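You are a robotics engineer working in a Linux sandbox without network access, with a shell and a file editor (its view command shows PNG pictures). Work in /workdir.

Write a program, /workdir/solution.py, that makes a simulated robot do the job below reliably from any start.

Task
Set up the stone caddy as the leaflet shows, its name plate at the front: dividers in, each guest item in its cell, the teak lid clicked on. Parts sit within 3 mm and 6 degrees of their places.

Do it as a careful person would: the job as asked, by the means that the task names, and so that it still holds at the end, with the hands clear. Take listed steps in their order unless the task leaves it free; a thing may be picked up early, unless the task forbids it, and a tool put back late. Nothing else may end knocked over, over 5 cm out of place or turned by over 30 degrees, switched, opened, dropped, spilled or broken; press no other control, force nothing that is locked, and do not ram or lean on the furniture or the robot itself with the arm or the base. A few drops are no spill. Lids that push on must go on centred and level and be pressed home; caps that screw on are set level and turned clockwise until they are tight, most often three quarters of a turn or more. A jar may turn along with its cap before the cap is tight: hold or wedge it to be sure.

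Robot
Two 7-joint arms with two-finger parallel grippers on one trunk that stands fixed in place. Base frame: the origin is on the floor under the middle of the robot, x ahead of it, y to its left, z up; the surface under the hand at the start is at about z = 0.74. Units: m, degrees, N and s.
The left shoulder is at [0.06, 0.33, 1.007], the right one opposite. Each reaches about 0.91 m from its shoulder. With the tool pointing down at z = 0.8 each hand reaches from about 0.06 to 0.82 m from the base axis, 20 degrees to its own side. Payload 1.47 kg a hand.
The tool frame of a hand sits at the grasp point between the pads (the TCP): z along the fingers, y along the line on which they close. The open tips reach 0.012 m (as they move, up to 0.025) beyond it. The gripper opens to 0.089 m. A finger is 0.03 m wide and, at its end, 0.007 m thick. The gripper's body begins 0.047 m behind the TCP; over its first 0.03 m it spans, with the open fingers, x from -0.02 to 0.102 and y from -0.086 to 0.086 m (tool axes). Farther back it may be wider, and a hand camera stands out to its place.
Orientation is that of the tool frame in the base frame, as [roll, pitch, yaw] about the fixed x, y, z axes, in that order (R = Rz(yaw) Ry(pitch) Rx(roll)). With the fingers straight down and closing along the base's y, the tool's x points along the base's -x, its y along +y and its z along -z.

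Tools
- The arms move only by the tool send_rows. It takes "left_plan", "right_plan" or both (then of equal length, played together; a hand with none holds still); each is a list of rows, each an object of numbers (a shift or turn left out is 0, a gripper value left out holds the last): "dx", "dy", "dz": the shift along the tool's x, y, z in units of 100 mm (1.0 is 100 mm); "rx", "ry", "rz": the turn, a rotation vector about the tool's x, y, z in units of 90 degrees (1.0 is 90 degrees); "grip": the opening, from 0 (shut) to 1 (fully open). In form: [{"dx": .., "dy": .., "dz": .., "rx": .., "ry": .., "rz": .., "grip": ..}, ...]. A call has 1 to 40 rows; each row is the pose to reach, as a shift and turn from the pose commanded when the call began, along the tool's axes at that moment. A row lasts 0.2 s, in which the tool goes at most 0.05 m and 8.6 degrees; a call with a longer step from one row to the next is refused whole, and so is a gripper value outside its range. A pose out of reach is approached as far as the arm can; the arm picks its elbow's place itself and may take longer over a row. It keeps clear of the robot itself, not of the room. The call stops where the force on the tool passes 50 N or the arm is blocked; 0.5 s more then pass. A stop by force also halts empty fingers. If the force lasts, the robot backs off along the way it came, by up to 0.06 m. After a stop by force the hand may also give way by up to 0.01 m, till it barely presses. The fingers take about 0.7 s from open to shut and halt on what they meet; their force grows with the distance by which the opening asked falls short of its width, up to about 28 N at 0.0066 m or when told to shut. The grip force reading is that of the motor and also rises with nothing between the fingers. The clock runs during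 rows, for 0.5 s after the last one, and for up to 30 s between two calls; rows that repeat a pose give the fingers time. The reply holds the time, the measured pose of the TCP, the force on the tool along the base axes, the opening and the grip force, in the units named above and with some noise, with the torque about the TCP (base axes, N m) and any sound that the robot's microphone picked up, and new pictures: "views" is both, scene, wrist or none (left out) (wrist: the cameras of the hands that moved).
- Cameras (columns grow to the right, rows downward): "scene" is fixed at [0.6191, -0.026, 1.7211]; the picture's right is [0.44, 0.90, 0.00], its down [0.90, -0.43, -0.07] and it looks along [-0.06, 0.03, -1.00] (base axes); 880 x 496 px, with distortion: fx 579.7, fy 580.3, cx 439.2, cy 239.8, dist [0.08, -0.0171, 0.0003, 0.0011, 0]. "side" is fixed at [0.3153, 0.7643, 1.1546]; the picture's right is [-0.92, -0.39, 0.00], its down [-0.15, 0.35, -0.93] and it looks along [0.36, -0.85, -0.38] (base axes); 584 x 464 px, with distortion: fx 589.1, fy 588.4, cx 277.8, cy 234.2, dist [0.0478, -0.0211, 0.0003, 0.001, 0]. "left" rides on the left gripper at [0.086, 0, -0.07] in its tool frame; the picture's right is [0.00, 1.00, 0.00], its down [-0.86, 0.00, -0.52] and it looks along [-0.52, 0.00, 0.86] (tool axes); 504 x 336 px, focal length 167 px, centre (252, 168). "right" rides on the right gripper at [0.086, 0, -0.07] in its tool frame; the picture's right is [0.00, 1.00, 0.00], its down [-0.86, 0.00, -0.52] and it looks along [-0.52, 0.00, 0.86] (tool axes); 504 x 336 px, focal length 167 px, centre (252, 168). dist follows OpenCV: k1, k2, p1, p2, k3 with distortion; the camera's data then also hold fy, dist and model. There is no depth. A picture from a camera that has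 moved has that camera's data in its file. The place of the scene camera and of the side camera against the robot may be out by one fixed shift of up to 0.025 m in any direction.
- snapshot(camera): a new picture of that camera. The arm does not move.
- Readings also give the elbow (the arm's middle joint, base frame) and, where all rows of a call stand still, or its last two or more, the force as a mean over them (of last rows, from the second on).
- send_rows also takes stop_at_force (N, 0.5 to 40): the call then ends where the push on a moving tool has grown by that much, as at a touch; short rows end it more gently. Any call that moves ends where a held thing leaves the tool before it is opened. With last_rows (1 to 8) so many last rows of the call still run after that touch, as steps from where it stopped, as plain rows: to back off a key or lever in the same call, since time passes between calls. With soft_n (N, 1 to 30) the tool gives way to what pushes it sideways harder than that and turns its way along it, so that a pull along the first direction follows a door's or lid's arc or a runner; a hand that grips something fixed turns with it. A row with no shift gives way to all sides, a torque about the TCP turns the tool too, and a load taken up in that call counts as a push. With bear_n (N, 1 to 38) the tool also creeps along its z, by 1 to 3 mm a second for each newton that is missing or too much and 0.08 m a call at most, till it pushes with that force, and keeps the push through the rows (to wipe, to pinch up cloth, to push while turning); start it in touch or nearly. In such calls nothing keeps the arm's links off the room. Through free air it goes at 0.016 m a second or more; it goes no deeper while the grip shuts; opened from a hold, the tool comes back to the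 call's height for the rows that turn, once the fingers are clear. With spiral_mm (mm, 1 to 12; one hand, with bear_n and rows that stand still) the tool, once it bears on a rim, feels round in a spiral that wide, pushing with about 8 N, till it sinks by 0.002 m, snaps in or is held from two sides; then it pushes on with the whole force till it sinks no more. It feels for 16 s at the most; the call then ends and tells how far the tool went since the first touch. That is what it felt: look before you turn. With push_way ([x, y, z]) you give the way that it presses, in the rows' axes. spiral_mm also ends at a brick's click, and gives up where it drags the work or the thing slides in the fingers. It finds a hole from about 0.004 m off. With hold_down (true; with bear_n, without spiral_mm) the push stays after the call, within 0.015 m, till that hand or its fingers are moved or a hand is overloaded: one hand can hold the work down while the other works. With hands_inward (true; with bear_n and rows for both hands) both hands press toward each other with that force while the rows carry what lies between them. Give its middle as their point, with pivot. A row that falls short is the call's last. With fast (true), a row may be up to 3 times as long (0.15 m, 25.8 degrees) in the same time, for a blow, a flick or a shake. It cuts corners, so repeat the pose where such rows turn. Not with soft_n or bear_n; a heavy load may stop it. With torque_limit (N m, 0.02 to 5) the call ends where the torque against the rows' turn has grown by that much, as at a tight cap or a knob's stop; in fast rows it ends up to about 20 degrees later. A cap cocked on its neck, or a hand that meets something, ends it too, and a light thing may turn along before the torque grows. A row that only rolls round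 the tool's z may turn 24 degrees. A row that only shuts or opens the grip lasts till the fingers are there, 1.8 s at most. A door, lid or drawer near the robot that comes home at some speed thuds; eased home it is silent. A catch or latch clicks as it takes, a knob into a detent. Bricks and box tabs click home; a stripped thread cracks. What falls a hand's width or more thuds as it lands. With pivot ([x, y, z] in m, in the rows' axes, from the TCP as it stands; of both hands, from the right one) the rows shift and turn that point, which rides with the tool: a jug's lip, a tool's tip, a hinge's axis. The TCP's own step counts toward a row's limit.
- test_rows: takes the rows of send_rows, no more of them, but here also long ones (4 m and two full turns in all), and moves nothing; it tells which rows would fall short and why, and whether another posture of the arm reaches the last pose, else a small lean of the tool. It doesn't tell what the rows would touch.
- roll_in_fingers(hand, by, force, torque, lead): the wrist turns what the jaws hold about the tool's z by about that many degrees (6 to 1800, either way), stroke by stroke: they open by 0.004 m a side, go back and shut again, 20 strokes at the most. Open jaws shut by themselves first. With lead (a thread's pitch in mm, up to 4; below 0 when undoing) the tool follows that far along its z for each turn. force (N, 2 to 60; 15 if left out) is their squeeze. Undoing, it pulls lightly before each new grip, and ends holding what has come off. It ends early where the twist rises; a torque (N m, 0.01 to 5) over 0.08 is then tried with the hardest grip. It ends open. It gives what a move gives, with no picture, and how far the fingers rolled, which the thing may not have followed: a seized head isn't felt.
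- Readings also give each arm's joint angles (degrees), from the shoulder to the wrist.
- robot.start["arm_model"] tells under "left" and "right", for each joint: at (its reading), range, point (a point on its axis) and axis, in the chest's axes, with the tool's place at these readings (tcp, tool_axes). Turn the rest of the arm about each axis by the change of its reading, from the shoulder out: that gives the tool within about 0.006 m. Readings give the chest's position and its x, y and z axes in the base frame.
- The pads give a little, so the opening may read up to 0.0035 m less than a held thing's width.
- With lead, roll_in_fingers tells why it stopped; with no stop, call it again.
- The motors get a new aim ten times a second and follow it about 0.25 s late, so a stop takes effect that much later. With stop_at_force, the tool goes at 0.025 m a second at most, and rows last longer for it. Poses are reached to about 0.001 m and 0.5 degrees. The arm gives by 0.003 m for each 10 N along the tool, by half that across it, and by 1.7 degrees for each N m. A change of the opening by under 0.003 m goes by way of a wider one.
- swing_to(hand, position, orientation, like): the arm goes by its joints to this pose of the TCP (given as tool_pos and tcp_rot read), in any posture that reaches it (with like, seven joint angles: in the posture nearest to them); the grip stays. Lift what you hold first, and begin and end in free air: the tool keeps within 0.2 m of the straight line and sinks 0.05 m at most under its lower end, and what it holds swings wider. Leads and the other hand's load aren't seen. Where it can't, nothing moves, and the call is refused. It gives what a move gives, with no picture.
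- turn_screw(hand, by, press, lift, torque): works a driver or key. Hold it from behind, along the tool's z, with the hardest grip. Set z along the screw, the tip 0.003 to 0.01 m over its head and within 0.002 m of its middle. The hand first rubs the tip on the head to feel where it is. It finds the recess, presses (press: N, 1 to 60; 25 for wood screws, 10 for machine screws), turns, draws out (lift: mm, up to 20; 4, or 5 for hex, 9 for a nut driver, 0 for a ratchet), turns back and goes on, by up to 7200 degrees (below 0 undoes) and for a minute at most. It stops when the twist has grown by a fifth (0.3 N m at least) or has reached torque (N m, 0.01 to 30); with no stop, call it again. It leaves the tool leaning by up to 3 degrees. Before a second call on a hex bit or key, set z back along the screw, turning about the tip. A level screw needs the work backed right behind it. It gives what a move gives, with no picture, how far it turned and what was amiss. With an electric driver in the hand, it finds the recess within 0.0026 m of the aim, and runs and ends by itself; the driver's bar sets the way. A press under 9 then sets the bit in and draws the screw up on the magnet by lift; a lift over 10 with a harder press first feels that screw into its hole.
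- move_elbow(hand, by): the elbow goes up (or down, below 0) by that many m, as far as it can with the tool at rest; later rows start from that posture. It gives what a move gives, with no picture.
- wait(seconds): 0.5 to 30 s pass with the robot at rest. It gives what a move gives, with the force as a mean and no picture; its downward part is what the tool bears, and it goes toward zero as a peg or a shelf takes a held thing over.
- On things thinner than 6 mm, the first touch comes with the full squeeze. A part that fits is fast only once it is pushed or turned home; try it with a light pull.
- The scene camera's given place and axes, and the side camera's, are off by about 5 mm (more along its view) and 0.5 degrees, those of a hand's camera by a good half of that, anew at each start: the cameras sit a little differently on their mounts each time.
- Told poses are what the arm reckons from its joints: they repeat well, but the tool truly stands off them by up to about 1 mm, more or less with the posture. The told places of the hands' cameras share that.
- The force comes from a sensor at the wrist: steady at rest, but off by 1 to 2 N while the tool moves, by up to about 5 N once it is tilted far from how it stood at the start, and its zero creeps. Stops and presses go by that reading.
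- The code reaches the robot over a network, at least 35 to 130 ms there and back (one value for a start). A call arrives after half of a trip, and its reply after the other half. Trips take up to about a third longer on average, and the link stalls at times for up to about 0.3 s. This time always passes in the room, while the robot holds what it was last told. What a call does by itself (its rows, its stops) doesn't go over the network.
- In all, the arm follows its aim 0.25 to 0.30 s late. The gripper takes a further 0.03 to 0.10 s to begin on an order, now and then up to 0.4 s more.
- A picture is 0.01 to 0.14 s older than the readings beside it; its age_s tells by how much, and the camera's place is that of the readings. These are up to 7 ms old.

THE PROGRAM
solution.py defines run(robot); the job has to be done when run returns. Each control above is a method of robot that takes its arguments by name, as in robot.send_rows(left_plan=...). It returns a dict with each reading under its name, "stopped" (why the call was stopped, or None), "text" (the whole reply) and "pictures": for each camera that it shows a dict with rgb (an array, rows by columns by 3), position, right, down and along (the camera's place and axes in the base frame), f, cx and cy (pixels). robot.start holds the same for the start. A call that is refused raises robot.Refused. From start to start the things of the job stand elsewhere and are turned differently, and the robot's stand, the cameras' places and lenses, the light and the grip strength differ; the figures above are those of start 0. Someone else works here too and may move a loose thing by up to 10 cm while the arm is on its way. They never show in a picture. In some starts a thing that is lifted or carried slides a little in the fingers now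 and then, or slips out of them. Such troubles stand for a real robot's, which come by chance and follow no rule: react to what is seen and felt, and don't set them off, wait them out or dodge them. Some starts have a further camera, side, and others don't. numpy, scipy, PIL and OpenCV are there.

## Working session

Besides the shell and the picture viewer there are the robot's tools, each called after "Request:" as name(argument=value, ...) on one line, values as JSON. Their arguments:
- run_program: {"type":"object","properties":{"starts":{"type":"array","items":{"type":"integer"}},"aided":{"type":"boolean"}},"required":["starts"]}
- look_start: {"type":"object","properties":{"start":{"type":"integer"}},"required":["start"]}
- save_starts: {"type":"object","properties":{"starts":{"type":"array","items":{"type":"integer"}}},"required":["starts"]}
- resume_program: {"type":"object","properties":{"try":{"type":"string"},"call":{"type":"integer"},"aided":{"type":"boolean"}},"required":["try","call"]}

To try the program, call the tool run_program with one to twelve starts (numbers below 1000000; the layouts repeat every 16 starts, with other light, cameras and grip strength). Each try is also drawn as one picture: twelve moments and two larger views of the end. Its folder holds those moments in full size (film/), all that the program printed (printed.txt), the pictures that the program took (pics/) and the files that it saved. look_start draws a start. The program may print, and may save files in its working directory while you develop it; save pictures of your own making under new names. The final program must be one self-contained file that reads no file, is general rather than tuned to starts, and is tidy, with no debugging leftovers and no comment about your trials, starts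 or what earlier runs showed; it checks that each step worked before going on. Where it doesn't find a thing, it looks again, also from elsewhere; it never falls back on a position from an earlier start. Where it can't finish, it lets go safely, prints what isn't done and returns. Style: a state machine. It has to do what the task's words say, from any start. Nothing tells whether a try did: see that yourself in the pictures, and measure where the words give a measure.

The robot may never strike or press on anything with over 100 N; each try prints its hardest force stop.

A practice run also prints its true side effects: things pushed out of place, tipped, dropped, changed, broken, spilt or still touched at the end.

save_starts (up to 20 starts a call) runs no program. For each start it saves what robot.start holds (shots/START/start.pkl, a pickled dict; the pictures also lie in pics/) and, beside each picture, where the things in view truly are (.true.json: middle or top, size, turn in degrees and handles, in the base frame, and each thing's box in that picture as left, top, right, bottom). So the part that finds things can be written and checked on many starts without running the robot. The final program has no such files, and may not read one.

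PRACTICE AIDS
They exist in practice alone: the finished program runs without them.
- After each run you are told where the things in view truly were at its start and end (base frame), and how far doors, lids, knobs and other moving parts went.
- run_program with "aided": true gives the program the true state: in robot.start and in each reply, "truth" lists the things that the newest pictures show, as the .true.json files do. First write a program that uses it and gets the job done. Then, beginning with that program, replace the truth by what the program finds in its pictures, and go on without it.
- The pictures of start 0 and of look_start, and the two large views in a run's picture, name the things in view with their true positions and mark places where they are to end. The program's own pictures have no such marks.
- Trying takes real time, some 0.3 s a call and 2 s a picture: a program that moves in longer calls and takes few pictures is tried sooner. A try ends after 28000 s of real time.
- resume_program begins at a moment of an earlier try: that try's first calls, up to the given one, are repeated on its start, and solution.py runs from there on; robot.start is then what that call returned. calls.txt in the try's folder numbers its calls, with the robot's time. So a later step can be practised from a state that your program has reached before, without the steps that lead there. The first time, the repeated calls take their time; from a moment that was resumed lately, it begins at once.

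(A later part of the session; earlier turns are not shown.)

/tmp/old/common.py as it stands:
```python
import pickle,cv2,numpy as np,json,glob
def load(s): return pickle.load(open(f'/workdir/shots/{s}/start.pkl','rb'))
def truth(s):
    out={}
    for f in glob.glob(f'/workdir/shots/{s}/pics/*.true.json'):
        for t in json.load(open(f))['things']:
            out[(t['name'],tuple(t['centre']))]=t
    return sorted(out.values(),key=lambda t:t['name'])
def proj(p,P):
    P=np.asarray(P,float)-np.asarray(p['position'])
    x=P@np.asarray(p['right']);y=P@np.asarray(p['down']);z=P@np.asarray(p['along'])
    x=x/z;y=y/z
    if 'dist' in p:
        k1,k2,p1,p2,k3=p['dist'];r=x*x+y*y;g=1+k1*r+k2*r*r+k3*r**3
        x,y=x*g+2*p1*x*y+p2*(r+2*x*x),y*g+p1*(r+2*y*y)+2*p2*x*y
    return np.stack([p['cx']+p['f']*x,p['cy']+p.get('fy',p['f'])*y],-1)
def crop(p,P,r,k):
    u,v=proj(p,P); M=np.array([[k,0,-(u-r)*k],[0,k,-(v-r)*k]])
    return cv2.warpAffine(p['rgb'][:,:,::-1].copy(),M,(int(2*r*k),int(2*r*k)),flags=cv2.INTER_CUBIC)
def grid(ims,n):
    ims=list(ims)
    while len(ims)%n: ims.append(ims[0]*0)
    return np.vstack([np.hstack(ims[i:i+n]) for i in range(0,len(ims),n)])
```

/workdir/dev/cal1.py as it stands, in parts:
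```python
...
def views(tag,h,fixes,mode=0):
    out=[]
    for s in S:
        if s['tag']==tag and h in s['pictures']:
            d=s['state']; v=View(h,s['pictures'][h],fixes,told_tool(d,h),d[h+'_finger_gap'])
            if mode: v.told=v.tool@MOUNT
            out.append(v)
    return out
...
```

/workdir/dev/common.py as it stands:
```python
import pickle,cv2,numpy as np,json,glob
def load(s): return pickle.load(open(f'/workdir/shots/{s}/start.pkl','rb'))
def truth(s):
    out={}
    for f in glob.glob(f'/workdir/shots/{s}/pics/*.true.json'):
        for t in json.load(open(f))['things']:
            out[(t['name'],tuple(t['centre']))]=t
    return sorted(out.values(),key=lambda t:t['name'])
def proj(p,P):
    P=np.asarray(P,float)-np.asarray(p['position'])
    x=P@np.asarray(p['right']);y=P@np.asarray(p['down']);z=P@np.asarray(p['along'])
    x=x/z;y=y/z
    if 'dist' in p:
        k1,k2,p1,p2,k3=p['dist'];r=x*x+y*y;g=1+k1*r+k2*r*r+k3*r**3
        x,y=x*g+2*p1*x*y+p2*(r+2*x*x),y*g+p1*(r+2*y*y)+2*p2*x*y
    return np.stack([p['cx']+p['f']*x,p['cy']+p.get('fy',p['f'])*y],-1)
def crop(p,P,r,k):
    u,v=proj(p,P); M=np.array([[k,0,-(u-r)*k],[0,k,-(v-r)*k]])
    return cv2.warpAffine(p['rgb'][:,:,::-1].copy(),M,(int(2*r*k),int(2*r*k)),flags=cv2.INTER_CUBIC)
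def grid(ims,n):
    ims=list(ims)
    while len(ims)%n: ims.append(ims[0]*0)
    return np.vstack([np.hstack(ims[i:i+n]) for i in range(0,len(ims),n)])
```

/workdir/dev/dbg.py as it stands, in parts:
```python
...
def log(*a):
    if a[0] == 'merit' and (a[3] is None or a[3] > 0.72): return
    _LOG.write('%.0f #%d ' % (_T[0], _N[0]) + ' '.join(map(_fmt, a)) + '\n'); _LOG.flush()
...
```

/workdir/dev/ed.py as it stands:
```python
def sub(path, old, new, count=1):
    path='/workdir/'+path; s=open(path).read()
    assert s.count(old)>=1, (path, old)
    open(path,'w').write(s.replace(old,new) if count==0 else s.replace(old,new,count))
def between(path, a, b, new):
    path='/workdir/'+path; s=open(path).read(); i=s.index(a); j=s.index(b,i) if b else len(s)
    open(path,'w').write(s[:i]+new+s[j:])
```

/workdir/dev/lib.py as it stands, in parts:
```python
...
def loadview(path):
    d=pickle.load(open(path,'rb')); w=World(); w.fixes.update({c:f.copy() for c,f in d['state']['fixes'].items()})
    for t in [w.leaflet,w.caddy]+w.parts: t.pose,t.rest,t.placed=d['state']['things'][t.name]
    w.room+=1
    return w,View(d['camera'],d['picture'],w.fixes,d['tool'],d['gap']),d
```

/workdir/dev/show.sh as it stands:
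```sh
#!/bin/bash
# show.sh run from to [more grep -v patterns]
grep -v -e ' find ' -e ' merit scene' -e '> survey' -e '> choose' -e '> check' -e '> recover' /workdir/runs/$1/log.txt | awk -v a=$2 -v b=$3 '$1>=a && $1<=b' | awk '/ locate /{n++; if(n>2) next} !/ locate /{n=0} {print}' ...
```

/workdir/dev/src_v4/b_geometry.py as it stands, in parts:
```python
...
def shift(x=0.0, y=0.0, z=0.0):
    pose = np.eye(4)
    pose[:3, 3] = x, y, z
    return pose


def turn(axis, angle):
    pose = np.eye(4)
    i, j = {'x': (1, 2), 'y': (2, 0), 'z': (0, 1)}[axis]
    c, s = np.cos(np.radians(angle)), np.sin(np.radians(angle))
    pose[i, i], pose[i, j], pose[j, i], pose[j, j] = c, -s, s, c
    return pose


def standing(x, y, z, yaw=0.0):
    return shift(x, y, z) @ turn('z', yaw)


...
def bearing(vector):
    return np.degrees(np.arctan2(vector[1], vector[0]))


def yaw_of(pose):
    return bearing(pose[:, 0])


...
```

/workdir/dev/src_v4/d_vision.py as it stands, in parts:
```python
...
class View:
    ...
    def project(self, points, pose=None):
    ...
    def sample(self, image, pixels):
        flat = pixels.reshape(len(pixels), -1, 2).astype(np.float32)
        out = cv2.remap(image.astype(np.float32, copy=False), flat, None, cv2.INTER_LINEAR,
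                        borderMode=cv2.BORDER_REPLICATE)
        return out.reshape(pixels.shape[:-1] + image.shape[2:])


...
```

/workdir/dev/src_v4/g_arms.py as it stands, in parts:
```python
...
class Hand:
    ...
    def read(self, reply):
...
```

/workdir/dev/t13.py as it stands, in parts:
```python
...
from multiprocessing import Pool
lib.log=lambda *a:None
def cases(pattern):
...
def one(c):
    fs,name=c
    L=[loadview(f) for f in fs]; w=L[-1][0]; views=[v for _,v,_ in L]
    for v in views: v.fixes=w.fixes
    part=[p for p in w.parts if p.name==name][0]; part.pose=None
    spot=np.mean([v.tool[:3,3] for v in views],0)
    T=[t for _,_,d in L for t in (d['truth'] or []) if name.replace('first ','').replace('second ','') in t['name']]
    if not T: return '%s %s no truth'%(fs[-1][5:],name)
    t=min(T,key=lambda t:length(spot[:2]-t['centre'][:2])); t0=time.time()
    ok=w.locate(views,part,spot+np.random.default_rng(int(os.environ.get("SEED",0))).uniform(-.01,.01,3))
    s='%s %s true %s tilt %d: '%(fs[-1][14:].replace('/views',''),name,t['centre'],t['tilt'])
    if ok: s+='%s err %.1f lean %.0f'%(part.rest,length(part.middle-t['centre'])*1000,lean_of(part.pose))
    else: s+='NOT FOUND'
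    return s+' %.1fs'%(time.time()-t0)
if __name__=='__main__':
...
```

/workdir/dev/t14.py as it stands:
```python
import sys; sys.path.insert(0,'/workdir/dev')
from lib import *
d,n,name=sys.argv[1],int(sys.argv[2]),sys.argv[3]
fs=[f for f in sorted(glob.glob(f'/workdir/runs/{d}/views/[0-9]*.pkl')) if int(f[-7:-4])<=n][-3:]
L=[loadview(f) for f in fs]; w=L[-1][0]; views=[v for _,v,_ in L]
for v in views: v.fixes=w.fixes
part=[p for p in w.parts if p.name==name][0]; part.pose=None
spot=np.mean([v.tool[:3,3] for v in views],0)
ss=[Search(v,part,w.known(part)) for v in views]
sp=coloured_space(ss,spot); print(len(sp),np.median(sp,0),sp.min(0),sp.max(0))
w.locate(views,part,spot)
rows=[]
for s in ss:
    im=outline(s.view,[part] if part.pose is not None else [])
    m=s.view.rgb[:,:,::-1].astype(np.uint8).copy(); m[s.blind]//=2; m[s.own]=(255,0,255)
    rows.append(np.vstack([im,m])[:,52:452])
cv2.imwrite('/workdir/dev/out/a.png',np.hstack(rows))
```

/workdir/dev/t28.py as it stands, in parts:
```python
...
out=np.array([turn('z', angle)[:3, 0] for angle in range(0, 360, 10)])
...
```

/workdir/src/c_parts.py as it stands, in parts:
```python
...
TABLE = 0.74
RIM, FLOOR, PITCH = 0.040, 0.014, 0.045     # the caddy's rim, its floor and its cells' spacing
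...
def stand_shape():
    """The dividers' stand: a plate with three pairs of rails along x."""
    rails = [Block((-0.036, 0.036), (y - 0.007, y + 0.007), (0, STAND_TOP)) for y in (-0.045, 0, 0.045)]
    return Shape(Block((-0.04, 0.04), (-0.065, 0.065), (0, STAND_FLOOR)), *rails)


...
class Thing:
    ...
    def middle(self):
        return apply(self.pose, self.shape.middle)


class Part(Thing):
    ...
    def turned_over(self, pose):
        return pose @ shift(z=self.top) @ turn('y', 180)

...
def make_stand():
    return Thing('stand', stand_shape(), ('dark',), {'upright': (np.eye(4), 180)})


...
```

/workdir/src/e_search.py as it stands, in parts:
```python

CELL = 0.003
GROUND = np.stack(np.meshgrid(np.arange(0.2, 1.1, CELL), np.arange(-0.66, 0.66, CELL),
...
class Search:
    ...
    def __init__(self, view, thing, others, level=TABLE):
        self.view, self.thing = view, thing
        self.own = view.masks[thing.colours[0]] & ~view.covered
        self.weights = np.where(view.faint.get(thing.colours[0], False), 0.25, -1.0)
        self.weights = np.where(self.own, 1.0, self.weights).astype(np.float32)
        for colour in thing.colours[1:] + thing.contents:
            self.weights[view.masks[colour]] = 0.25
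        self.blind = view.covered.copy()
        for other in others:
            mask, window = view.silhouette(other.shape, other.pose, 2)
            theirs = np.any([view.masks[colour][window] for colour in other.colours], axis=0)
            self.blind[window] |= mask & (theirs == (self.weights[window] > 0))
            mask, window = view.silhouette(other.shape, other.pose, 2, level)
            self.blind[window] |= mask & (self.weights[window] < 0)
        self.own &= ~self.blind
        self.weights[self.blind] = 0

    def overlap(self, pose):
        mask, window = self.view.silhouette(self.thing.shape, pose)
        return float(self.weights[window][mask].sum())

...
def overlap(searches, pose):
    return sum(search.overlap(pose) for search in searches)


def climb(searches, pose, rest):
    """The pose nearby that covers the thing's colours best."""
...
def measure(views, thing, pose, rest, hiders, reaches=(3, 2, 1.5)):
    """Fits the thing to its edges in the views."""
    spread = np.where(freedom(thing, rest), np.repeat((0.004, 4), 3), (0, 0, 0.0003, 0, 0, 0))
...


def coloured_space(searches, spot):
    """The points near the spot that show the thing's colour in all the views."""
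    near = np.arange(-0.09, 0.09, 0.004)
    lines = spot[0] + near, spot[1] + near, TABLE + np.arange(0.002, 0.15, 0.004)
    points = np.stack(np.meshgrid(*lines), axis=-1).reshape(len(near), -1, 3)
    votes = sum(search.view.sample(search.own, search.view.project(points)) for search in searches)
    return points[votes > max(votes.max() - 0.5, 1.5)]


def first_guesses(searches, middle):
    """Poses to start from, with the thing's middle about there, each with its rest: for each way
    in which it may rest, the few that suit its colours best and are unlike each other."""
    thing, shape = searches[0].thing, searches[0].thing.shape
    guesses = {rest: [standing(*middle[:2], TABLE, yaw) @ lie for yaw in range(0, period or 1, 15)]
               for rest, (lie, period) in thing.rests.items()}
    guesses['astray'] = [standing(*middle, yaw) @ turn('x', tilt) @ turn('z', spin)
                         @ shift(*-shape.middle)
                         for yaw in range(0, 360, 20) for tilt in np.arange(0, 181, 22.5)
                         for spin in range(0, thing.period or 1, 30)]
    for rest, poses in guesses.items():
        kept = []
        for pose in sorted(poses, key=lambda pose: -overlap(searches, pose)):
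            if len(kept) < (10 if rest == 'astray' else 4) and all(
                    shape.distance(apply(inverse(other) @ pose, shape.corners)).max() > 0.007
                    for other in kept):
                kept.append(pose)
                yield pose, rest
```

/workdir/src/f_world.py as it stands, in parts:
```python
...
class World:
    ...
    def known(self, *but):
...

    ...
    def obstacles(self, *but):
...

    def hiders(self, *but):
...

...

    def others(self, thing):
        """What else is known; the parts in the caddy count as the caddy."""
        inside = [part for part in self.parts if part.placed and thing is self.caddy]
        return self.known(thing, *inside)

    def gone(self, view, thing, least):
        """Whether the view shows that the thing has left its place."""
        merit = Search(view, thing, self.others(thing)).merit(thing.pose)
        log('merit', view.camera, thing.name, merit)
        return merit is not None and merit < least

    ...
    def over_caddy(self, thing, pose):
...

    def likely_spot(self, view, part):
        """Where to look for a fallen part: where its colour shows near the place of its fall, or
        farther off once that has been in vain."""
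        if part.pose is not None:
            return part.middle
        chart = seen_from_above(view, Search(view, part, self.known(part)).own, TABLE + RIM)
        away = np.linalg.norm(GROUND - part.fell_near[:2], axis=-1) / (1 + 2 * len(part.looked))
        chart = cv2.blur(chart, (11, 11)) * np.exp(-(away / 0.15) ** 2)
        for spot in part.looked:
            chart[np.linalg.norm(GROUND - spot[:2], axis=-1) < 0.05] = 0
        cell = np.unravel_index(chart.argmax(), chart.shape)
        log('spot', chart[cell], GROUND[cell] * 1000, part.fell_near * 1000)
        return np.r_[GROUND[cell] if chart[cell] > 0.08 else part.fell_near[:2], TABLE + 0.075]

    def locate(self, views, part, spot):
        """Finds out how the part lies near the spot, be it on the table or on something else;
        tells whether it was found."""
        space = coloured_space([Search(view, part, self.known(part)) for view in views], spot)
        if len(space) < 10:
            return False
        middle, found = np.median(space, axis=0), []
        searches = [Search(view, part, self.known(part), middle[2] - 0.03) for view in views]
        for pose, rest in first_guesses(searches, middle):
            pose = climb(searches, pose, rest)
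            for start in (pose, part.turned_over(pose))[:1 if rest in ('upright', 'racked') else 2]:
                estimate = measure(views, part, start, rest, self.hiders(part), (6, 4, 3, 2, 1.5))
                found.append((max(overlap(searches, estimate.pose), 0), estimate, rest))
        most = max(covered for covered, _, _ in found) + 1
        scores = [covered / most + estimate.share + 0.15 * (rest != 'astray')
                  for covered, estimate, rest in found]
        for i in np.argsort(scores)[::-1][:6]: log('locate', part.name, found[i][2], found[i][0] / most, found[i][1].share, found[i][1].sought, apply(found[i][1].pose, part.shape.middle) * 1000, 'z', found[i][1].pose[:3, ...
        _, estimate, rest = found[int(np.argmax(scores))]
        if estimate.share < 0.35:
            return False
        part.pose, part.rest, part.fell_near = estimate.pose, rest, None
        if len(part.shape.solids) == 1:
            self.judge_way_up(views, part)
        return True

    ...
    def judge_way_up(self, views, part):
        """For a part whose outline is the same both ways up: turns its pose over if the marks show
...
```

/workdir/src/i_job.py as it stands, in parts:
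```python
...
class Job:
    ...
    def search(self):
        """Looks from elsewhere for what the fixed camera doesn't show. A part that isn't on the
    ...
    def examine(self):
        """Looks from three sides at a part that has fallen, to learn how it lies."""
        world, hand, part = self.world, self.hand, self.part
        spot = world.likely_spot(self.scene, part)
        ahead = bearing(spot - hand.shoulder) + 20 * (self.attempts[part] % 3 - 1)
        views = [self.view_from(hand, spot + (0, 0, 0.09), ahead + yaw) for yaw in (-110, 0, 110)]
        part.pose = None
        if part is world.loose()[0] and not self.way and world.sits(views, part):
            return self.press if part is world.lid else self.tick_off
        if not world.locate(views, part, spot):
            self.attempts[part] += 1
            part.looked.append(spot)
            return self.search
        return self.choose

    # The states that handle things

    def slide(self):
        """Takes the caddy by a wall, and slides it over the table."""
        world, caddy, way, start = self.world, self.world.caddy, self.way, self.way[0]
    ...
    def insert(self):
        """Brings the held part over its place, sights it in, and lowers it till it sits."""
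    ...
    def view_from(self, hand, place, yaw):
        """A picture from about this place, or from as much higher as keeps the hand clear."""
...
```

View /workdir/dev/out/a.png

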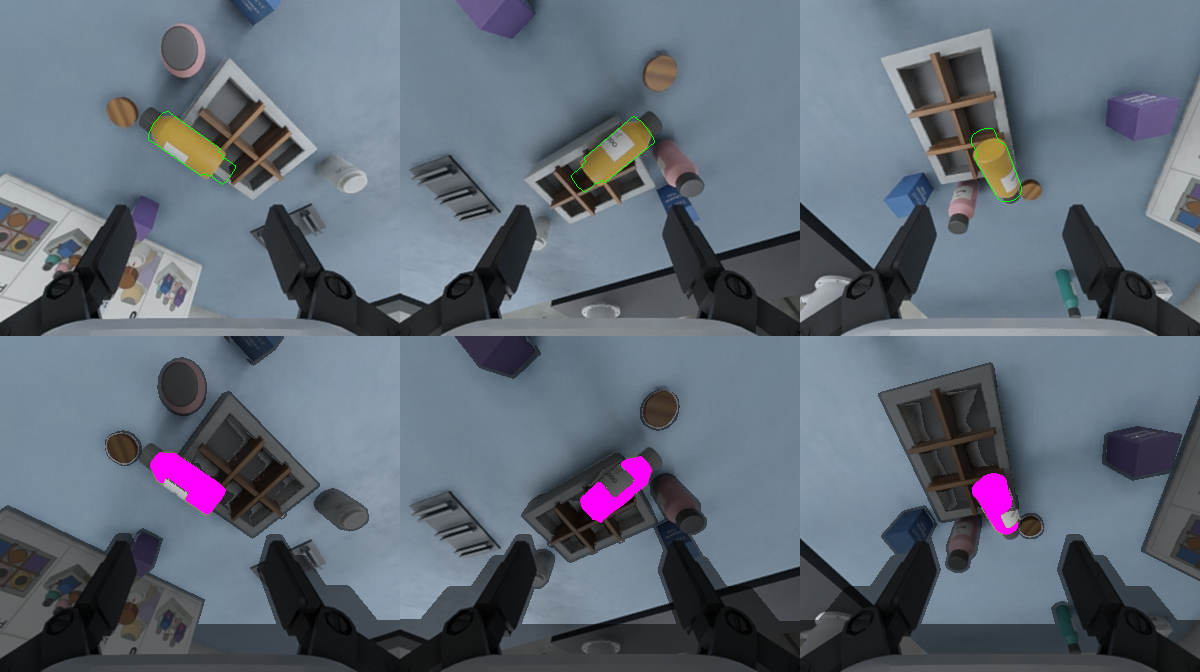

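```bash
cd /workdir; t=$(grep INJECTED runs/033_start19/log.txt | tail -1 | cut -d' ' -f1); dev/show.sh 033_start19 $t 3000 | grep -v 'TRUE [LSsb]' | head -64
```

```text
1682 #743 INJECTED drop cotton jar over caddy attempts before 3
1684 #744   EXC Setback('injected drop of the cotton jar')
1693 #748   TRUE missing cotton jar [([0.504, -0.055, 0.81], -7.0, 34)]
1693 #748 > examine cotton jar right
1693 #748 spot 0.22 [548.00 96.00] [507.40 -72.70 909.40]
1713 #755 track cotton jar [0.04 -0.19 1.00] [0.65 -0.13 0.00] 11 142
1713 #755 locate cotton jar fallen 0.90 0.30 247 [562.19 135.12 757.94] z [-0.26 0.97 0.00]
1713 #755 locate cotton jar astray 0.98 0.31 218 [563.94 127.39 756.24] z [-0.25 0.97 0.04]
1713 #755 > search cotton jar right
1731 #760 > examine cotton jar right
1752 #768 track cotton jar [0.51 -0.22 0.57] [-0.12 3.06 -0.00] 25 340
1752 #768 > search cotton jar right
1766 #773 > examine cotton jar right
1787 #781 track cotton jar [0.37 -0.98 1.96] [1.21 0.50 0.00] 22 315
1787 #781 locate cotton jar astray 1.00 0.14 361 [507.36 -53.86 818.91] z [-0.59 0.69 -0.42]
1787 #781 locate cotton jar astray 0.97 0.16 342 [509.12 -52.39 826.65] z [-0.58 0.45 -0.68]
1787 #781 > search cotton jar right
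1802 #786 > examine cotton jar right
1823 #794 track cotton jar [0.61 -0.77 2.17] [1.29 1.68 0.00] 19 345
1823 #794 > search cotton jar right
1837 #799 > examine cotton jar right
1859 #807 track cotton jar [0.37 -0.04 0.46] [1.14 2.19 -0.00] 26 338
1859 #807 locate cotton jar astray 1.00 0.42 224 [503.26 -51.22 802.10] z [-0.11 -0.14 -0.98]
1859 #807 locate cotton jar astray 0.94 0.39 242 [502.81 -48.98 803.88] z [-0.15 -0.05 -0.99]
1859 #807 > pick_to_shift cotton jar left
1879 #812 refine cotton jar merit None share 0.54 124 climb [0.00 0.00] moved [-0.49 -1.54] 0.04 at [505.66 -49.02]
1879 #812   EXC Setback('the cotton jar is not where it was')
1886 #815   TRUE missing cotton jar [([0.504, -0.055, 0.81], -7.0, 34)]
1886 #815 > examine cotton jar right
1886 #815 spot 0.29 [551.00 96.00] [503.26 -51.22 802.10]
1906 #822 track cotton jar [0.00 -0.27 -0.34] [0.45 0.94 -0.00] 18 148
1906 #822 locate cotton jar fallen 0.98 0.36 250 [564.54 126.71 757.93] z [-0.26 0.97 0.00]
1906 #822 locate cotton jar fallen 0.97 0.33 276 [565.68 122.48 757.93] z [-0.26 0.97 0.00]
1906 #822 > pick_to_shift cotton jar left
1927 #827 refine cotton jar merit 0.60 share 0.39 92 climb [1.00 -6.00] moved [0.95 -5.32] 0.62 at [572.37 95.53]
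1927 #827   EXC Setback('the cotton jar is not where it was')
1934 #830   TRUE missing cotton jar [([0.504, -0.055, 0.81], -7.0, 34)]
1934 #830 > search cotton jar left
1941 #833 > examine cotton jar right
1962 #841 track cotton jar [-0.22 -0.03 1.47] [0.27 -1.74 -0.00] 21 317
1962 #841 > search cotton jar right
1976 #846 > examine cotton jar right
1996 #854 track cotton jar [-0.13 -0.10 0.95] [-0.15 -0.71 -0.00] 23 301
1996 #854 locate cotton jar astray 0.97 0.26 287 [511.56 -56.84 823.36] z [-0.66 0.65 -0.39]
1996 #854 locate cotton jar astray 1.00 0.22 286 [512.97 -57.62 824.83] z [-0.65 0.67 -0.35]
1996 #854 > search cotton jar right
2013 #859 > examine cotton jar right
2034 #867 track cotton jar [-0.10 0.01 -1.25] [0.19 -0.80 -0.00] 12 182
2034 #867 > search cotton jar right
2049 #872 > examine cotton jar right
2070 #880 track cotton jar [0.15 -0.09 1.21] [0.16 1.43 -0.00] 23 311
2070 #880 > give_up cotton jar right
2078 #882 cpu 148.70
```

```bash
cd /workdir; t=$(grep INJECTED runs/033_start23/log.txt | tail -1 | cut -d' ' -f1); dev/show.sh 033_start23 $t 3000 | grep -v 'TRUE [LSb]' | head -24;  dev/show.sh 033_start23 0 130 | grep -v 'TRUE' | head -24
```

```text
757 #327 INJECTED drop shower gel over caddy attempts before 1
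759 #328   EXC Setback('injected drop of the shower gel')
765 #332   TRUE missing shower gel [([0.18, 0.311, 0.756], -40.0, 95)]
765 #332 > examine shower gel left
774 #334   ! send_rows None {'left hand out of reach, approached as far as the arm can': "row 10 (row 10: the arm would meet the robot's body; short by 0.005 m and 7
774 #334   EXC Setback('the left hand was stopped: out of reach')
779 #336   TRUE shower gel [-1.15 0.32 -1.99] tilt 94
779 #336 > examine shower gel left
787 #338   ! send_rows None {'left hand out of reach, approached as far as the arm can': "row 8 (row 8: the arm would meet the robot's body; short by 0.005 m and 7.0
787 #338   EXC Setback('the left hand was stopped: out of reach')
791 #340   TRUE shower gel [-1.15 -1.68 -1.99] tilt 94
791 #340 > examine shower gel left
800 #342   ! send_rows None {'left hand out of reach, approached as far as the arm can': "row 16 (row 16: the arm would meet the robot's body; short by 0.018 m and 0
800 #342   EXC Setback('the left hand was stopped: out of reach')
807 #345   TRUE shower gel [-2.15 -2.68 -1.99] tilt 94
807 #345 > examine shower gel left
816 #347   ! send_rows None {'left hand out of reach, approached as far as the arm can': "row 10 (row 10: the arm would meet the robot's body; short by 0.005 m and 7
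816 #347   EXC Setback('the left hand was stopped: out of reach')
820 #349   TRUE shower gel [-2.15 -2.68 -1.99] tilt 94
820 #349 > examine shower gel left
828 #351   ! send_rows None {'left hand out of reach, approached as far as the arm can': "row 8 (row 8: the arm would meet the robot's body; short by 0.005 m and 7.0
828 #351   EXC Setback('the left hand was stopped: out of reach')
832 #353   TRUE shower gel [-3.15 -2.68 -2.99] tilt 94
832 #353 > examine shower gel left
11 #5 > read_plate None left
25 #8 caddy True [3.86 -11.94] 408 425 -0.33 [-0.05 -2.67 4.33] [-0.35 0.11 0.04]
25 #8 aligned [-5.12 1.78 24.22] 1.00
35 #10 plate 1.00 0.00
44 #13 plate 1.00 0.26
49 #16 > slide None left
59 #19 caddy False [-0.70 0.41] 349 403 -0.13 [-0.05 -2.67 4.33] [-0.35 0.11 0.04]
76 #28 > calibrate L left
103 #38 caddy True [-73.94 35.84] 1394 1501 -0.05 [0.10 -2.51 3.03] [-0.21 0.36 0.14]
103 #38   EXC Setback('the caddy has been moved')
111 #41 > calibrate L left
```

```bash
cd /workdir; python - <<'E'
import glob,re,ast,numpy as np
for lg in sorted(glob.glob('runs/0*/log.txt')):
    seen={}; out=[]; inj=False; fell=None
    for line in open(lg):
        if 'INJECT' in line: inj='I'
        if 'left the tool' in line and '!' in line and not inj: inj='R'
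        m=re.search(r'TRUE missing (shampoo|body lotion|shower gel|cotton jar|teak lid|bath salts|shower cap) (\[\(.*)',line)
        if m and inj:
            c,y,t=ast.literal_eval(m[2])[0]
            out.append('%s:%s(%.2f,%.2f,%.0f,t%d)'%(inj,m[1].split()[-1][:4],c[0],c[1],c[2]*1000-740,t)); inj=False
        if 'TRUE missing' in line and 'divider' in line: inj=False
    if out: print(lg[5:-8],' '.join(out))
E
```

```text
021_start2 R:sham(0.63,-0.19,18,t90) R:sham(0.65,-0.24,18,t90) R:sham(0.67,-0.29,18,t90)
024_start10 I:loti(0.71,-0.22,46,t0) I:gel(0.59,-0.07,86,t0) R:gel(0.59,-0.19,46,t0) I:lid(0.51,-0.17,7,t0)
024_start12 I:sham(0.56,-0.02,18,t90) I:salt(0.59,-0.14,29,t0) I:jar(0.46,0.12,40,t0)
024_start9 I:sham(0.62,-0.09,18,t90) I:cap(0.54,0.02,83,t0) R:cap(0.46,0.05,26,t90) R:jar(0.62,-0.21,18,t90) I:lid(0.45,0.09,7,t0)
025_start11 I:sham(0.58,0.19,46,t0) R:loti(0.62,-0.01,46,t0) I:gel(0.47,-0.12,18,t90) R:salt(0.64,0.18,66,t33) I:cap(0.52,0.13,18,t90) I:jar(0.64,0.14,40,t0)
025_start15 I:sham(0.58,-0.30,18,t90) I:loti(0.38,0.02,18,t90) I:gel(0.58,-0.02,60,t0) R:salt(0.41,-0.01,18,t90) I:cap(0.54,-0.17,18,t90) I:jar(0.46,-0.07,18,t90)
033_start16 I:sham(0.30,0.16,18,t90) I:loti(0.35,0.14,18,t90) I:gel(0.65,0.03,18,t90) I:salt(0.42,0.05,29,t0) I:salt(0.39,0.10,29,t180) I:cap(0.43,0.03,18,t90) I:cap(0.45,-0.04,18,t90) I:jar(0.45,0.09,26,t0) I:jar(0.43,0.02,18,t90) I:lid(0.41,0.09,7,t0) I:lid(0.36,0.05,7,t180) I:lid(0.44,0.10,7,t0)
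033_start18 I:sham(0.58,-0.01,61,t105)
033_start19 I:sham(0.52,-0.06,60,t0) I:loti(0.55,-0.23,18,t90) I:gel(0.57,-0.16,46,t0) I:salt(0.43,-0.03,29,t180) I:salt(0.49,0.05,29,t180) I:cap(0.46,-0.09,18,t90) I:cap(0.52,-0.21,27,t108) I:jar(0.45,-0.06,18,t90) I:jar(0.50,-0.06,70,t34)
033_start23 I:sham(0.58,0.09,18,t90) I:loti(0.46,0.07,71,t47) I:gel(0.18,0.31,16,t95)
```

```bash
cd /workdir/dev; python t14.py 033_start19 781 'cotton jar'
```

```text
1 [ 0.53796667 -0.18986667  0.754     ] [ 0.53796667 -0.18986667  0.754     ] [ 0.53796667 -0.18986667  0.754     ]
```

View /workdir/dev/out/a.png

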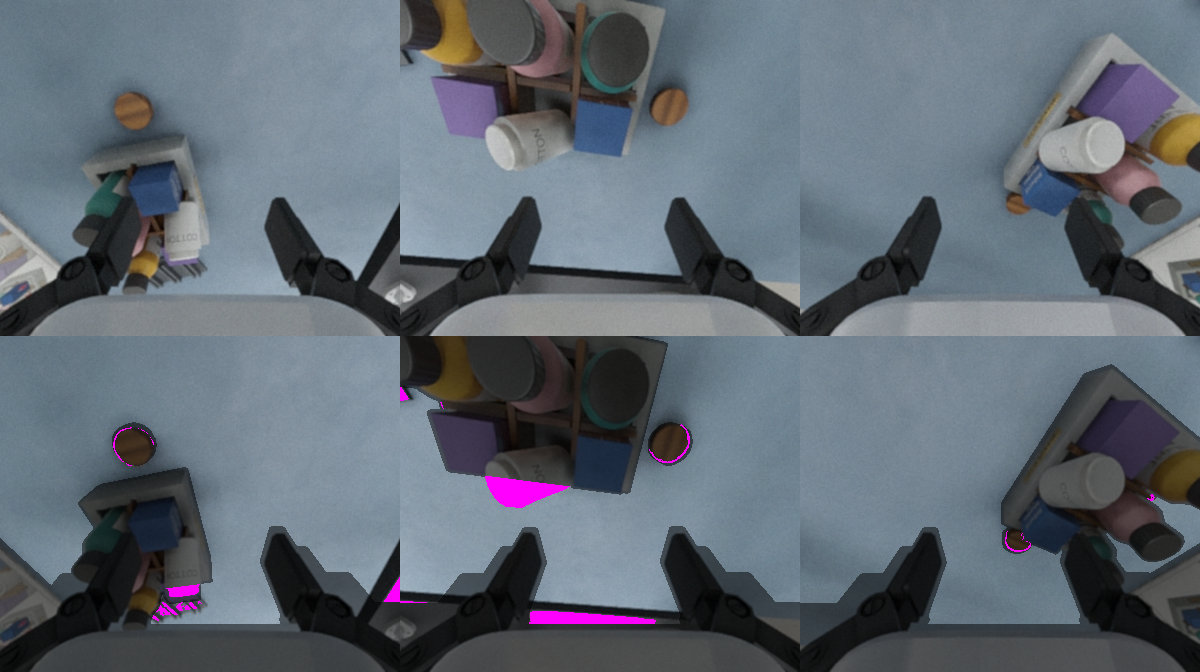

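```bash
cd /workdir; cp -r src dev/src_v5; python - <<'E'
import sys; sys.path.insert(0,'dev')
from ed import *
sub('src/c_parts.py',"return pose @ shift(z=self.top) @ turn('y', 180)","""\"\"\"The pose the other way up, with its body in the same space.\"\"\"
        return pose @ shift(z=self.shape.corners[self.shape.spans[0], 2].max()) @ turn('y', 180)""")
sub('src/c_parts.py',"stand_shape(), ('dark',)","stand_shape(), ('dark', 'grey')")
sub('src/e_search.py',"""        self.own &= ~self.blind
        self.weights[self.blind] = 0
""","""        self.alike = self.own & self.blind & (thing.colours[0] == 'grey')
        self.own &= ~self.blind
        self.weights[self.blind] = 0
        self.weights[self.alike] = ALIKE
""")
sub('src/e_search.py',"CELL = 0.003","ALIKE = 0.25\nCELL = 0.003")
between('src/e_search.py',"def coloured_space(","def first_guesses(",'''def coloured_space(searches, spot):
    """The points near the spot that show the thing's colour in all the views. Well above the
    caddy's rim, it doesn't matter if the caddy has the same."""
    near = np.arange(-0.09, 0.09, 0.004)
    lines = spot[0] + near, spot[1] + near, TABLE + np.arange(0.002, 0.15, 0.004)
    points = np.stack(np.meshgrid(*lines), axis=-1).reshape(len(near), -1, 3)
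    votes = 0
    for search in searches:
        pixels = search.view.project(points)
        alike = search.view.sample(search.alike, pixels) * (points[..., 2] > TABLE + RIM + 0.02)
        votes = votes + search.view.sample(search.own, pixels) + alike
    return points[votes > max(votes.max() - 0.5, 1.5)]


''')
between('src/f_world.py',"    def others(self, thing):","    def gone(",'''    def others(self, thing):
        """What else is known. The parts in the caddy count as the caddy, and the stand is no
        more than a backdrop to the dividers."""
        if thing is self.caddy:
            return self.known(thing, *(part for part in self.parts if part.placed))
        return self.known(thing) if thing.is_divider else self.obstacles(thing)

''')
s=open('src/f_world.py').read().replace("part, self.known(part)","part, self.others(part)"); open('src/f_world.py','w').write(s)
between('src/f_world.py',"        for pose, rest in first_guesses(searches, middle):","        most = max(covered","""        for pose, rest in first_guesses(searches, middle):
            pose = climb(searches, pose, rest)
            starts = [pose] if rest in ('upright', 'racked') else [pose, part.turned_over(pose)]
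            for start in starts:
                estimate = measure(views, part, start, rest, self.hiders(part), (8, 6, 4, 3, 2, 1.5))
                found.append((max(overlap(searches, estimate.pose), 0), estimate, rest))
""")
sub('dev/lib.py',"    w.room+=1\n","""    w.room+=1
    import os
    for f in sorted(glob.glob(os.path.dirname(path)+'/state*.pkl'))[:6]:
        th=pickle.load(open(f,'rb'))[2]; r=[th[p.name] for p in w.parts[:3]]
        if all(x[0] is not None and x[1]=='racked' for x in r): w.stand.pose=standing(*np.mean([x[0] for x in r],0)[:2,3],TABLE,yaw_of(r[0][0]))
""")
sub('dev/t13.py',"spot=np.mean([v.tool[:3,3] for v in views],0)","spot=np.mean([v.tool[:3,3] for v in views],0)")
E
grep -n 'is_divider' src/c_parts.py; cd dev; time python t13.py '/workdir/runs/033_start1[89]/log.txt'
```

```text
105:        self.is_divider = 'racked' in rests
033_start18/114.pkl first short divider true [0.7, 0.266, 0.746] tilt 81: astray err 1.3 lean 81 5.5s
033_start18/204.pkl second short divider true [0.618, 0.268, 0.766] tilt 0: racked err 1.1 lean 0 4.8s
033_start18/277.pkl shampoo true [0.579, -0.006, 0.801] tilt 105: astray err 1.4 lean 106 4.6s
033_start18/293.pkl shampoo true [0.579, -0.006, 0.801] tilt 105: astray err 1.4 lean 105 4.6s
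033_start18/305.pkl shampoo true [0.579, -0.006, 0.801] tilt 105: astray err 1.8 lean 107 3.3s
033_start18/321.pkl shampoo true [0.579, -0.006, 0.801] tilt 105: astray err 1.8 lean 107 4.6s
033_start18/334.pkl shampoo true [0.579, -0.006, 0.801] tilt 105: astray err 1.5 lean 106 3.0s
033_start18/346.pkl shampoo true [0.579, -0.006, 0.801] tilt 105: astray err 1.8 lean 107 3.3s
033_start19/170.pkl shampoo true [0.519, -0.061, 0.8] tilt 0: upright err 13.8 lean 0 3.1s
033_start19/197.pkl shampoo true [0.519, -0.061, 0.8] tilt 0: upright err 13.8 lean 0 2.8s
033_start19/265.pkl body lotion true [0.55, -0.235, 0.758] tilt 90: fallen err 3.9 lean 90 4.2s
033_start19/290.pkl body lotion true [0.462, -0.294, 0.758] tilt 90: fallen err 1.6 lean 90 5.2s
033_start19/379.pkl shower gel true [0.569, -0.158, 0.786] tilt 0: upright err 0.3 lean 0 4.7s
033_start19/430.pkl bath salts true [0.429, -0.03, 0.769] tilt 180: upright err 1.0 lean 0 3.7s
033_start19/457.pkl bath salts true [0.49, 0.053, 0.769] tilt 180: upright err 0.9 lean 0 4.1s
033_start19/508.pkl shower cap true [0.455, -0.094, 0.758] tilt 90: NOT FOUND 2.6s
033_start19/521.pkl shower cap true [0.455, -0.094, 0.758] tilt 90: fallen err 1.2 lean 90 2.9s
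033_start19/551.pkl shower cap true [0.394, -0.09, 0.758] tilt 90: fallen err 1.4 lean 90 3.3s
033_start19/595.pkl shower cap true [0.516, -0.209, 0.767] tilt 108: astray err 1.0 lean 72 3.1s
033_start19/614.pkl shower cap true [0.516, -0.209, 0.767] tilt 108: astray err 0.9 lean 108 3.9s
033_start19/711.pkl cotton jar true [0.452, -0.061, 0.758] tilt 90: fallen err 1.2 lean 90 3.6s
033_start19/755.pkl cotton jar true [0.504, -0.055, 0.81] tilt 34: NOT FOUND 3.7s
033_start19/768.pkl cotton jar true [0.504, -0.055, 0.81] tilt 34: astray err 2.1 lean 34 2.8s
033_start19/781.pkl cotton jar true [0.504, -0.055, 0.81] tilt 34: astray err 2.5 lean 34 3.6s
033_start19/794.pkl cotton jar true [0.504, -0.055, 0.81] tilt 34: astray err 2.3 lean 33 3.4s
033_start19/807.pkl cotton jar true [0.504, -0.055, 0.81] tilt 34: astray err 2.2 lean 34 2.6s
033_start19/822.pkl cotton jar true [0.504, -0.055, 0.81] tilt 34: astray err 82.6 lean 45 3.4s
033_start19/841.pkl cotton jar true [0.504, -0.055, 0.81] tilt 34: astray err 2.4 lean 34 3.3s
033_start19/854.pkl cotton jar true [0.504, -0.055, 0.81] tilt 34: astray err 2.3 lean 34 3.9s
033_start19/867.pkl cotton jar true [0.504, -0.055, 0.81] tilt 34: astray err 2.3 lean 34 3.1s
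033_start19/880.pkl cotton jar true [0.504, -0.055, 0.81] tilt 34: astray err 2.4 lean 33 3.3s
real	1m2.205s
user	1m59.728s
sys	0m0.387s
```

```bash
cd /workdir; grep -e ' marks' -e 'TRUE bath' -e 'TRUE missing bath' -e 'grip bath' -e 'DONE bath' runs/033_start19/log.txt | cut -c1-120 | head -24; grep -e ' marks' -e 'TRUE missing bath' -e 'grip bath' -e 'TRUE missing teak' -e 'grip teak' runs/033_start16/log.txt | cut -c1-120; grep 'TRUE' runs/033_start16/log.txt | tail -3
```

```text
923 #414 grip bath salts 36.80 10.70 slant 0.00 lean 0.00 play 12.00
946 #423   TRUE missing bath salts [([0.429, -0.03, 0.769], 146.0, 180)]
965 #430    marks 0.04 0.08
988 #440 grip bath salts 37.20 11.20 slant 0.00 lean 0.00 play 12.00
1006 #449   TRUE missing bath salts [([0.49, 0.053, 0.769], -96.0, 180)]
1030 #457    marks 0.07 0.10
1051 #467 grip bath salts 36.80 10.70 slant 0.00 lean 0.00 play 12.00
1077 #480 DONE bath salts attempts 2
1085 #483   TRUE bath salts [-0.57 0.38 -0.00] tilt 180
1124 #502   TRUE bath salts [-0.57 0.38 -0.00] tilt 180
1181 #521    marks 0.06 0.43
1223 #540   TRUE bath salts [-0.57 0.38 -0.00] tilt 180
1252 #551    marks 0.05 0.48
1291 #569   TRUE bath salts [-0.57 0.38 -0.00] tilt 180
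1330 #588   TRUE bath salts [-0.57 0.38 -0.00] tilt 180
1349 #595    marks 0.21 0.12
1375 #607   TRUE bath salts [-0.57 0.38 -0.00] tilt 180
1394 #614    marks 0.04 0.35
1428 #631   TRUE bath salts [-0.57 0.38 -0.00] tilt 180
1448 #639   TRUE bath salts [-0.57 0.38 -0.00] tilt 180
1493 #658   TRUE bath salts [-0.57 0.38 -0.00] tilt 180
1549 #685   TRUE bath salts [-1.84 0.33 -0.00] tilt 180
1589 #704   TRUE bath salts [-1.84 0.33 -0.00] tilt 180
1651 #729   TRUE bath salts [-1.84 0.33 -0.00] tilt 180
941 #397   TRUE missing bath salts [([0.704, -0.231, 0.769], -144.0, 0)]
962 #407 grip bath salts 37.20 11.10 slant 0.00 lean 0.00 play 12.00
983 #416   TRUE missing bath salts [([0.423, 0.052, 0.769], -7.0, 0)]
1007 #424    marks 0.36 0.08
1029 #434 grip bath salts 36.70 10.90 slant 0.00 lean 0.00 play 12.00
1051 #443   TRUE missing bath salts [([0.392, 0.1, 0.769], 11.0, 180)]
1075 #451    marks 0.02 0.27
1098 #460 grip bath salts 36.70 10.90 slant 135.00 lean 45.00 play 12.00
1152 #481    marks 0.40 0.05
1175 #491 grip bath salts 36.70 10.60 slant 45.00 lean 45.00 play 12.00
1218 #510 grip bath salts 37.20 10.60 slant 0.00 lean 0.00 play 12.00
1317 #552    marks 0.00 0.42
1361 #568    marks 0.09 0.51
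1471 #615    marks 0.39 0.05
1823 #772 grip teak lid 35.60 27.40 slant 0.00 lean 0.00 play 12.00
1842 #781   TRUE missing teak lid [([0.405, 0.089, 0.747], -57.0, 0)]
1866 #789    marks 0.00 0.08
1890 #799 grip teak lid 36.10 27.50 slant 0.00 lean 0.00 play 12.00
1912 #808   TRUE missing teak lid [([0.364, 0.046, 0.747], 85.0, 180)]
1936 #816    marks 0.00 1.01
1956 #825 grip teak lid 35.30 22.30 slant 142.00 lean 38.00 play 12.00
2000 #845 grip teak lid 35.60 21.80 slant 38.00 lean 52.00 play 12.00
2040 #863 grip teak lid 35.60 21.80 slant 0.00 lean 0.00 play 12.00
2060 #872   TRUE missing teak lid [([0.441, 0.102, 0.747], 33.0, 0)]
2085 #880    marks 0.00 0.06
2108 #890 grip teak lid 36.10 27.60 slant 0.00 lean 0.00 play 12.00
1912 #808   TRUE missing teak lid [([0.364, 0.046, 0.747], 85.0, 180)]
1977 #835   TRUE teak lid [1.00 2.00 0.00] tilt 90
2060 #872   TRUE missing teak lid [([0.441, 0.102, 0.747], 33.0, 0)]
```

```bash
cd /workdir/dev; cat > t29.py <<'E'
from lib import *
import lib,os,sys
lib.log=lambda *a: print(a) if 'marks' in a[0] else None
rows=[]
for run,n,name in (('033_start19',430,'bath salts'),('033_start19',457,'bath salts'),('033_start19',595,'shower cap')):
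    fs=[f for f in sorted(glob.glob(f'/workdir/runs/{run}/views/[0-9]*.pkl')) if int(f[-7:-4])<=n][-3:]
    L=[loadview(f) for f in fs]; w=L[-1][0]; views=[v for _,v,_ in L]
    for v in views: v.fixes=w.fixes
    part=[p for p in w.parts if p.name==name][0]; part.pose=None
    t=[t for t in L[-1][2]['truth'] if name in t['name']][0]
    w.locate(views,part,np.array(t['centre']))
    for v in views:
        c=v.project(part.middle[None])[0]; k=3
        rows.append(cv2.warpAffine(v.rgb[:,:,::-1].astype(np.uint8),np.array([[k,0,170-c[0]*k],[0,k,170-c[1]*k]]),(340,340),flags=cv2.INTER_CUBIC))
cv2.imwrite('out/a.png',grid(rows,3))
E
python t29.py
```

```text
('   marks', np.float32(0.03760418), np.float32(0.08059427))
('   marks', np.float32(0.07038442), np.float32(0.100449756))
('   marks', np.float32(0.12017706), np.float32(0.20622244))
```

View /workdir/dev/out/a.png

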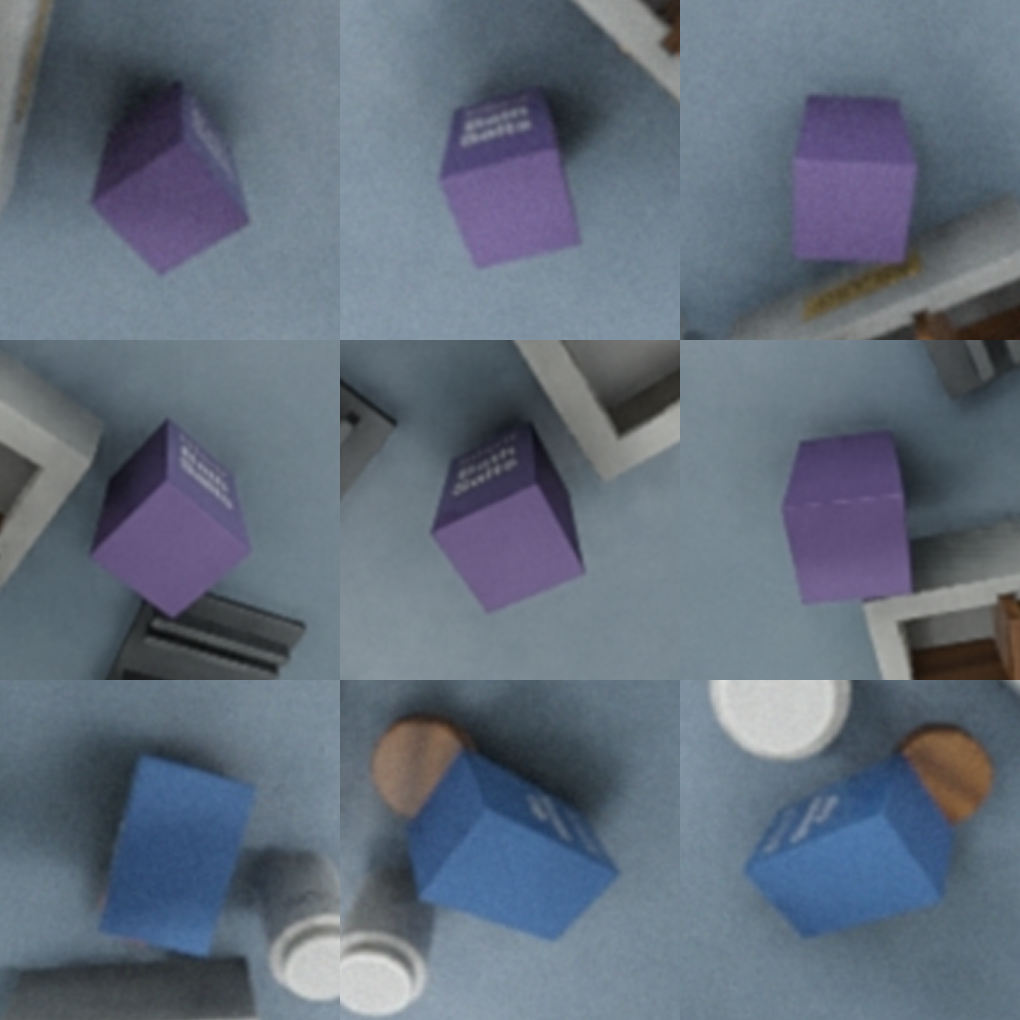

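```bash
cd /workdir; python - <<'E'
import sys; sys.path.insert(0,'dev')
from ed import *
sub('src/i_job.py','''            part.looked.append(spot)
            return self.search
        return self.choose
''','''            part.looked.append(spot)
            return self.search
        for side in [part.pose[:3, :3] @ way for _, way, _ in part.marks]:
            if part.in_doubt and abs(side[2]) < 0.7:
                views.append(self.view_from(hand, part.middle + side * 0.06 + (0, 0, 0.06), bearing(side)))
                world.judge_way_up(views, part)
        return self.choose
''')
sub('src/i_job.py','''        """Looks from three sides at a part that has fallen, to learn how it lies."""''','''        """Looks from three sides at a part that has fallen, to learn how it lies; and squarely at
        its faces, as long as it is in doubt which way up it is."""''')
sub('src/f_world.py',"""            pose = climb(searches, pose, rest)
            starts = [pose] if rest in ('upright', 'racked') else [pose, part.turned_over(pose)]
            for start in starts:
""","""            pose = climb(searches, pose, rest)
            if rest != 'astray' and self.over_caddy(part, pose):
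                continue
            for start in (pose, part.turned_over(pose))[:1 if rest in ('upright', 'racked') else 2]:
""")
sub('dev/t13.py',"lib.log=lambda *a:None","SH=[]\nlib.log=lambda *a: SH.append(a[4]) if a[0]=='locate' else None")
sub('dev/t13.py',"t0=time.time()\n","t0=time.time(); SH.clear()\n")
sub('dev/t13.py',"return s+' %.1fs'%(time.time()-t0)","return s+' share %.2f'%(SH[0] if SH else 0)")
E
cd dev; time python t13.py '/workdir/runs/0[23][3456]_start*/log.txt' > /tmp/loc.txt; wc -l /tmp/loc.txt; awk '{e=0; for(i=1;i<=NF;i++) if($i=="err") e=$(i+1); if($NF<0.55 || e>4 || /NOT/) print}' /tmp/loc.txt | cut -c1-140
```

```text
143 /tmp/loc.txt
024_start12/135.pkl second short divider true [0.549, 0.286, 0.766] tilt 0: NOT FOUND share 0.26
024_start12/145.pkl second short divider true [0.549, 0.286, 0.766] tilt 0: racked err 47.0 lean 0 share 0.58
024_start12/331.pkl shampoo true [0.564, -0.018, 0.758] tilt 90: fallen err 3.8 lean 90 share 0.47
024_start12/584.pkl cotton jar true [0.459, 0.124, 0.78] tilt 0: NOT FOUND share 0.16
025_start11/335.pkl shower gel true [0.47, -0.121, 0.758] tilt 90: fallen err 2.1 lean 90 share 0.39
025_start11/579.pkl cotton jar true [0.638, 0.139, 0.78] tilt 0: fallen err 249.0 lean 90 share 0.37
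025_start15/326.pkl shampoo true [0.583, -0.299, 0.758] tilt 90: fallen err 1.4 lean 90 share 0.36
025_start15/427.pkl body lotion true [0.382, 0.022, 0.758] tilt 90: fallen err 3.6 lean 90 share 0.41
033_start16/552.pkl shower cap true [0.43, 0.028, 0.758] tilt 90: fallen err 7.3 lean 90 share 0.53
033_start19/170.pkl shampoo true [0.519, -0.061, 0.8] tilt 0: astray err 3.3 lean 179 share 0.48
033_start19/197.pkl shampoo true [0.519, -0.061, 0.8] tilt 0: astray err 5.2 lean 177 share 0.48
033_start19/265.pkl body lotion true [0.55, -0.235, 0.758] tilt 90: fallen err 3.9 lean 90 share 0.40
033_start19/290.pkl body lotion true [0.462, -0.294, 0.758] tilt 90: fallen err 1.6 lean 90 share 0.41
033_start19/508.pkl shower cap true [0.455, -0.094, 0.758] tilt 90: NOT FOUND share 0.21
033_start19/755.pkl cotton jar true [0.504, -0.055, 0.81] tilt 34: NOT FOUND share 0.28
033_start19/822.pkl cotton jar true [0.504, -0.055, 0.81] tilt 34: astray err 82.6 lean 45 share 0.50
real	3m18.562s
user	6m31.148s
sys	0m1.076s
```

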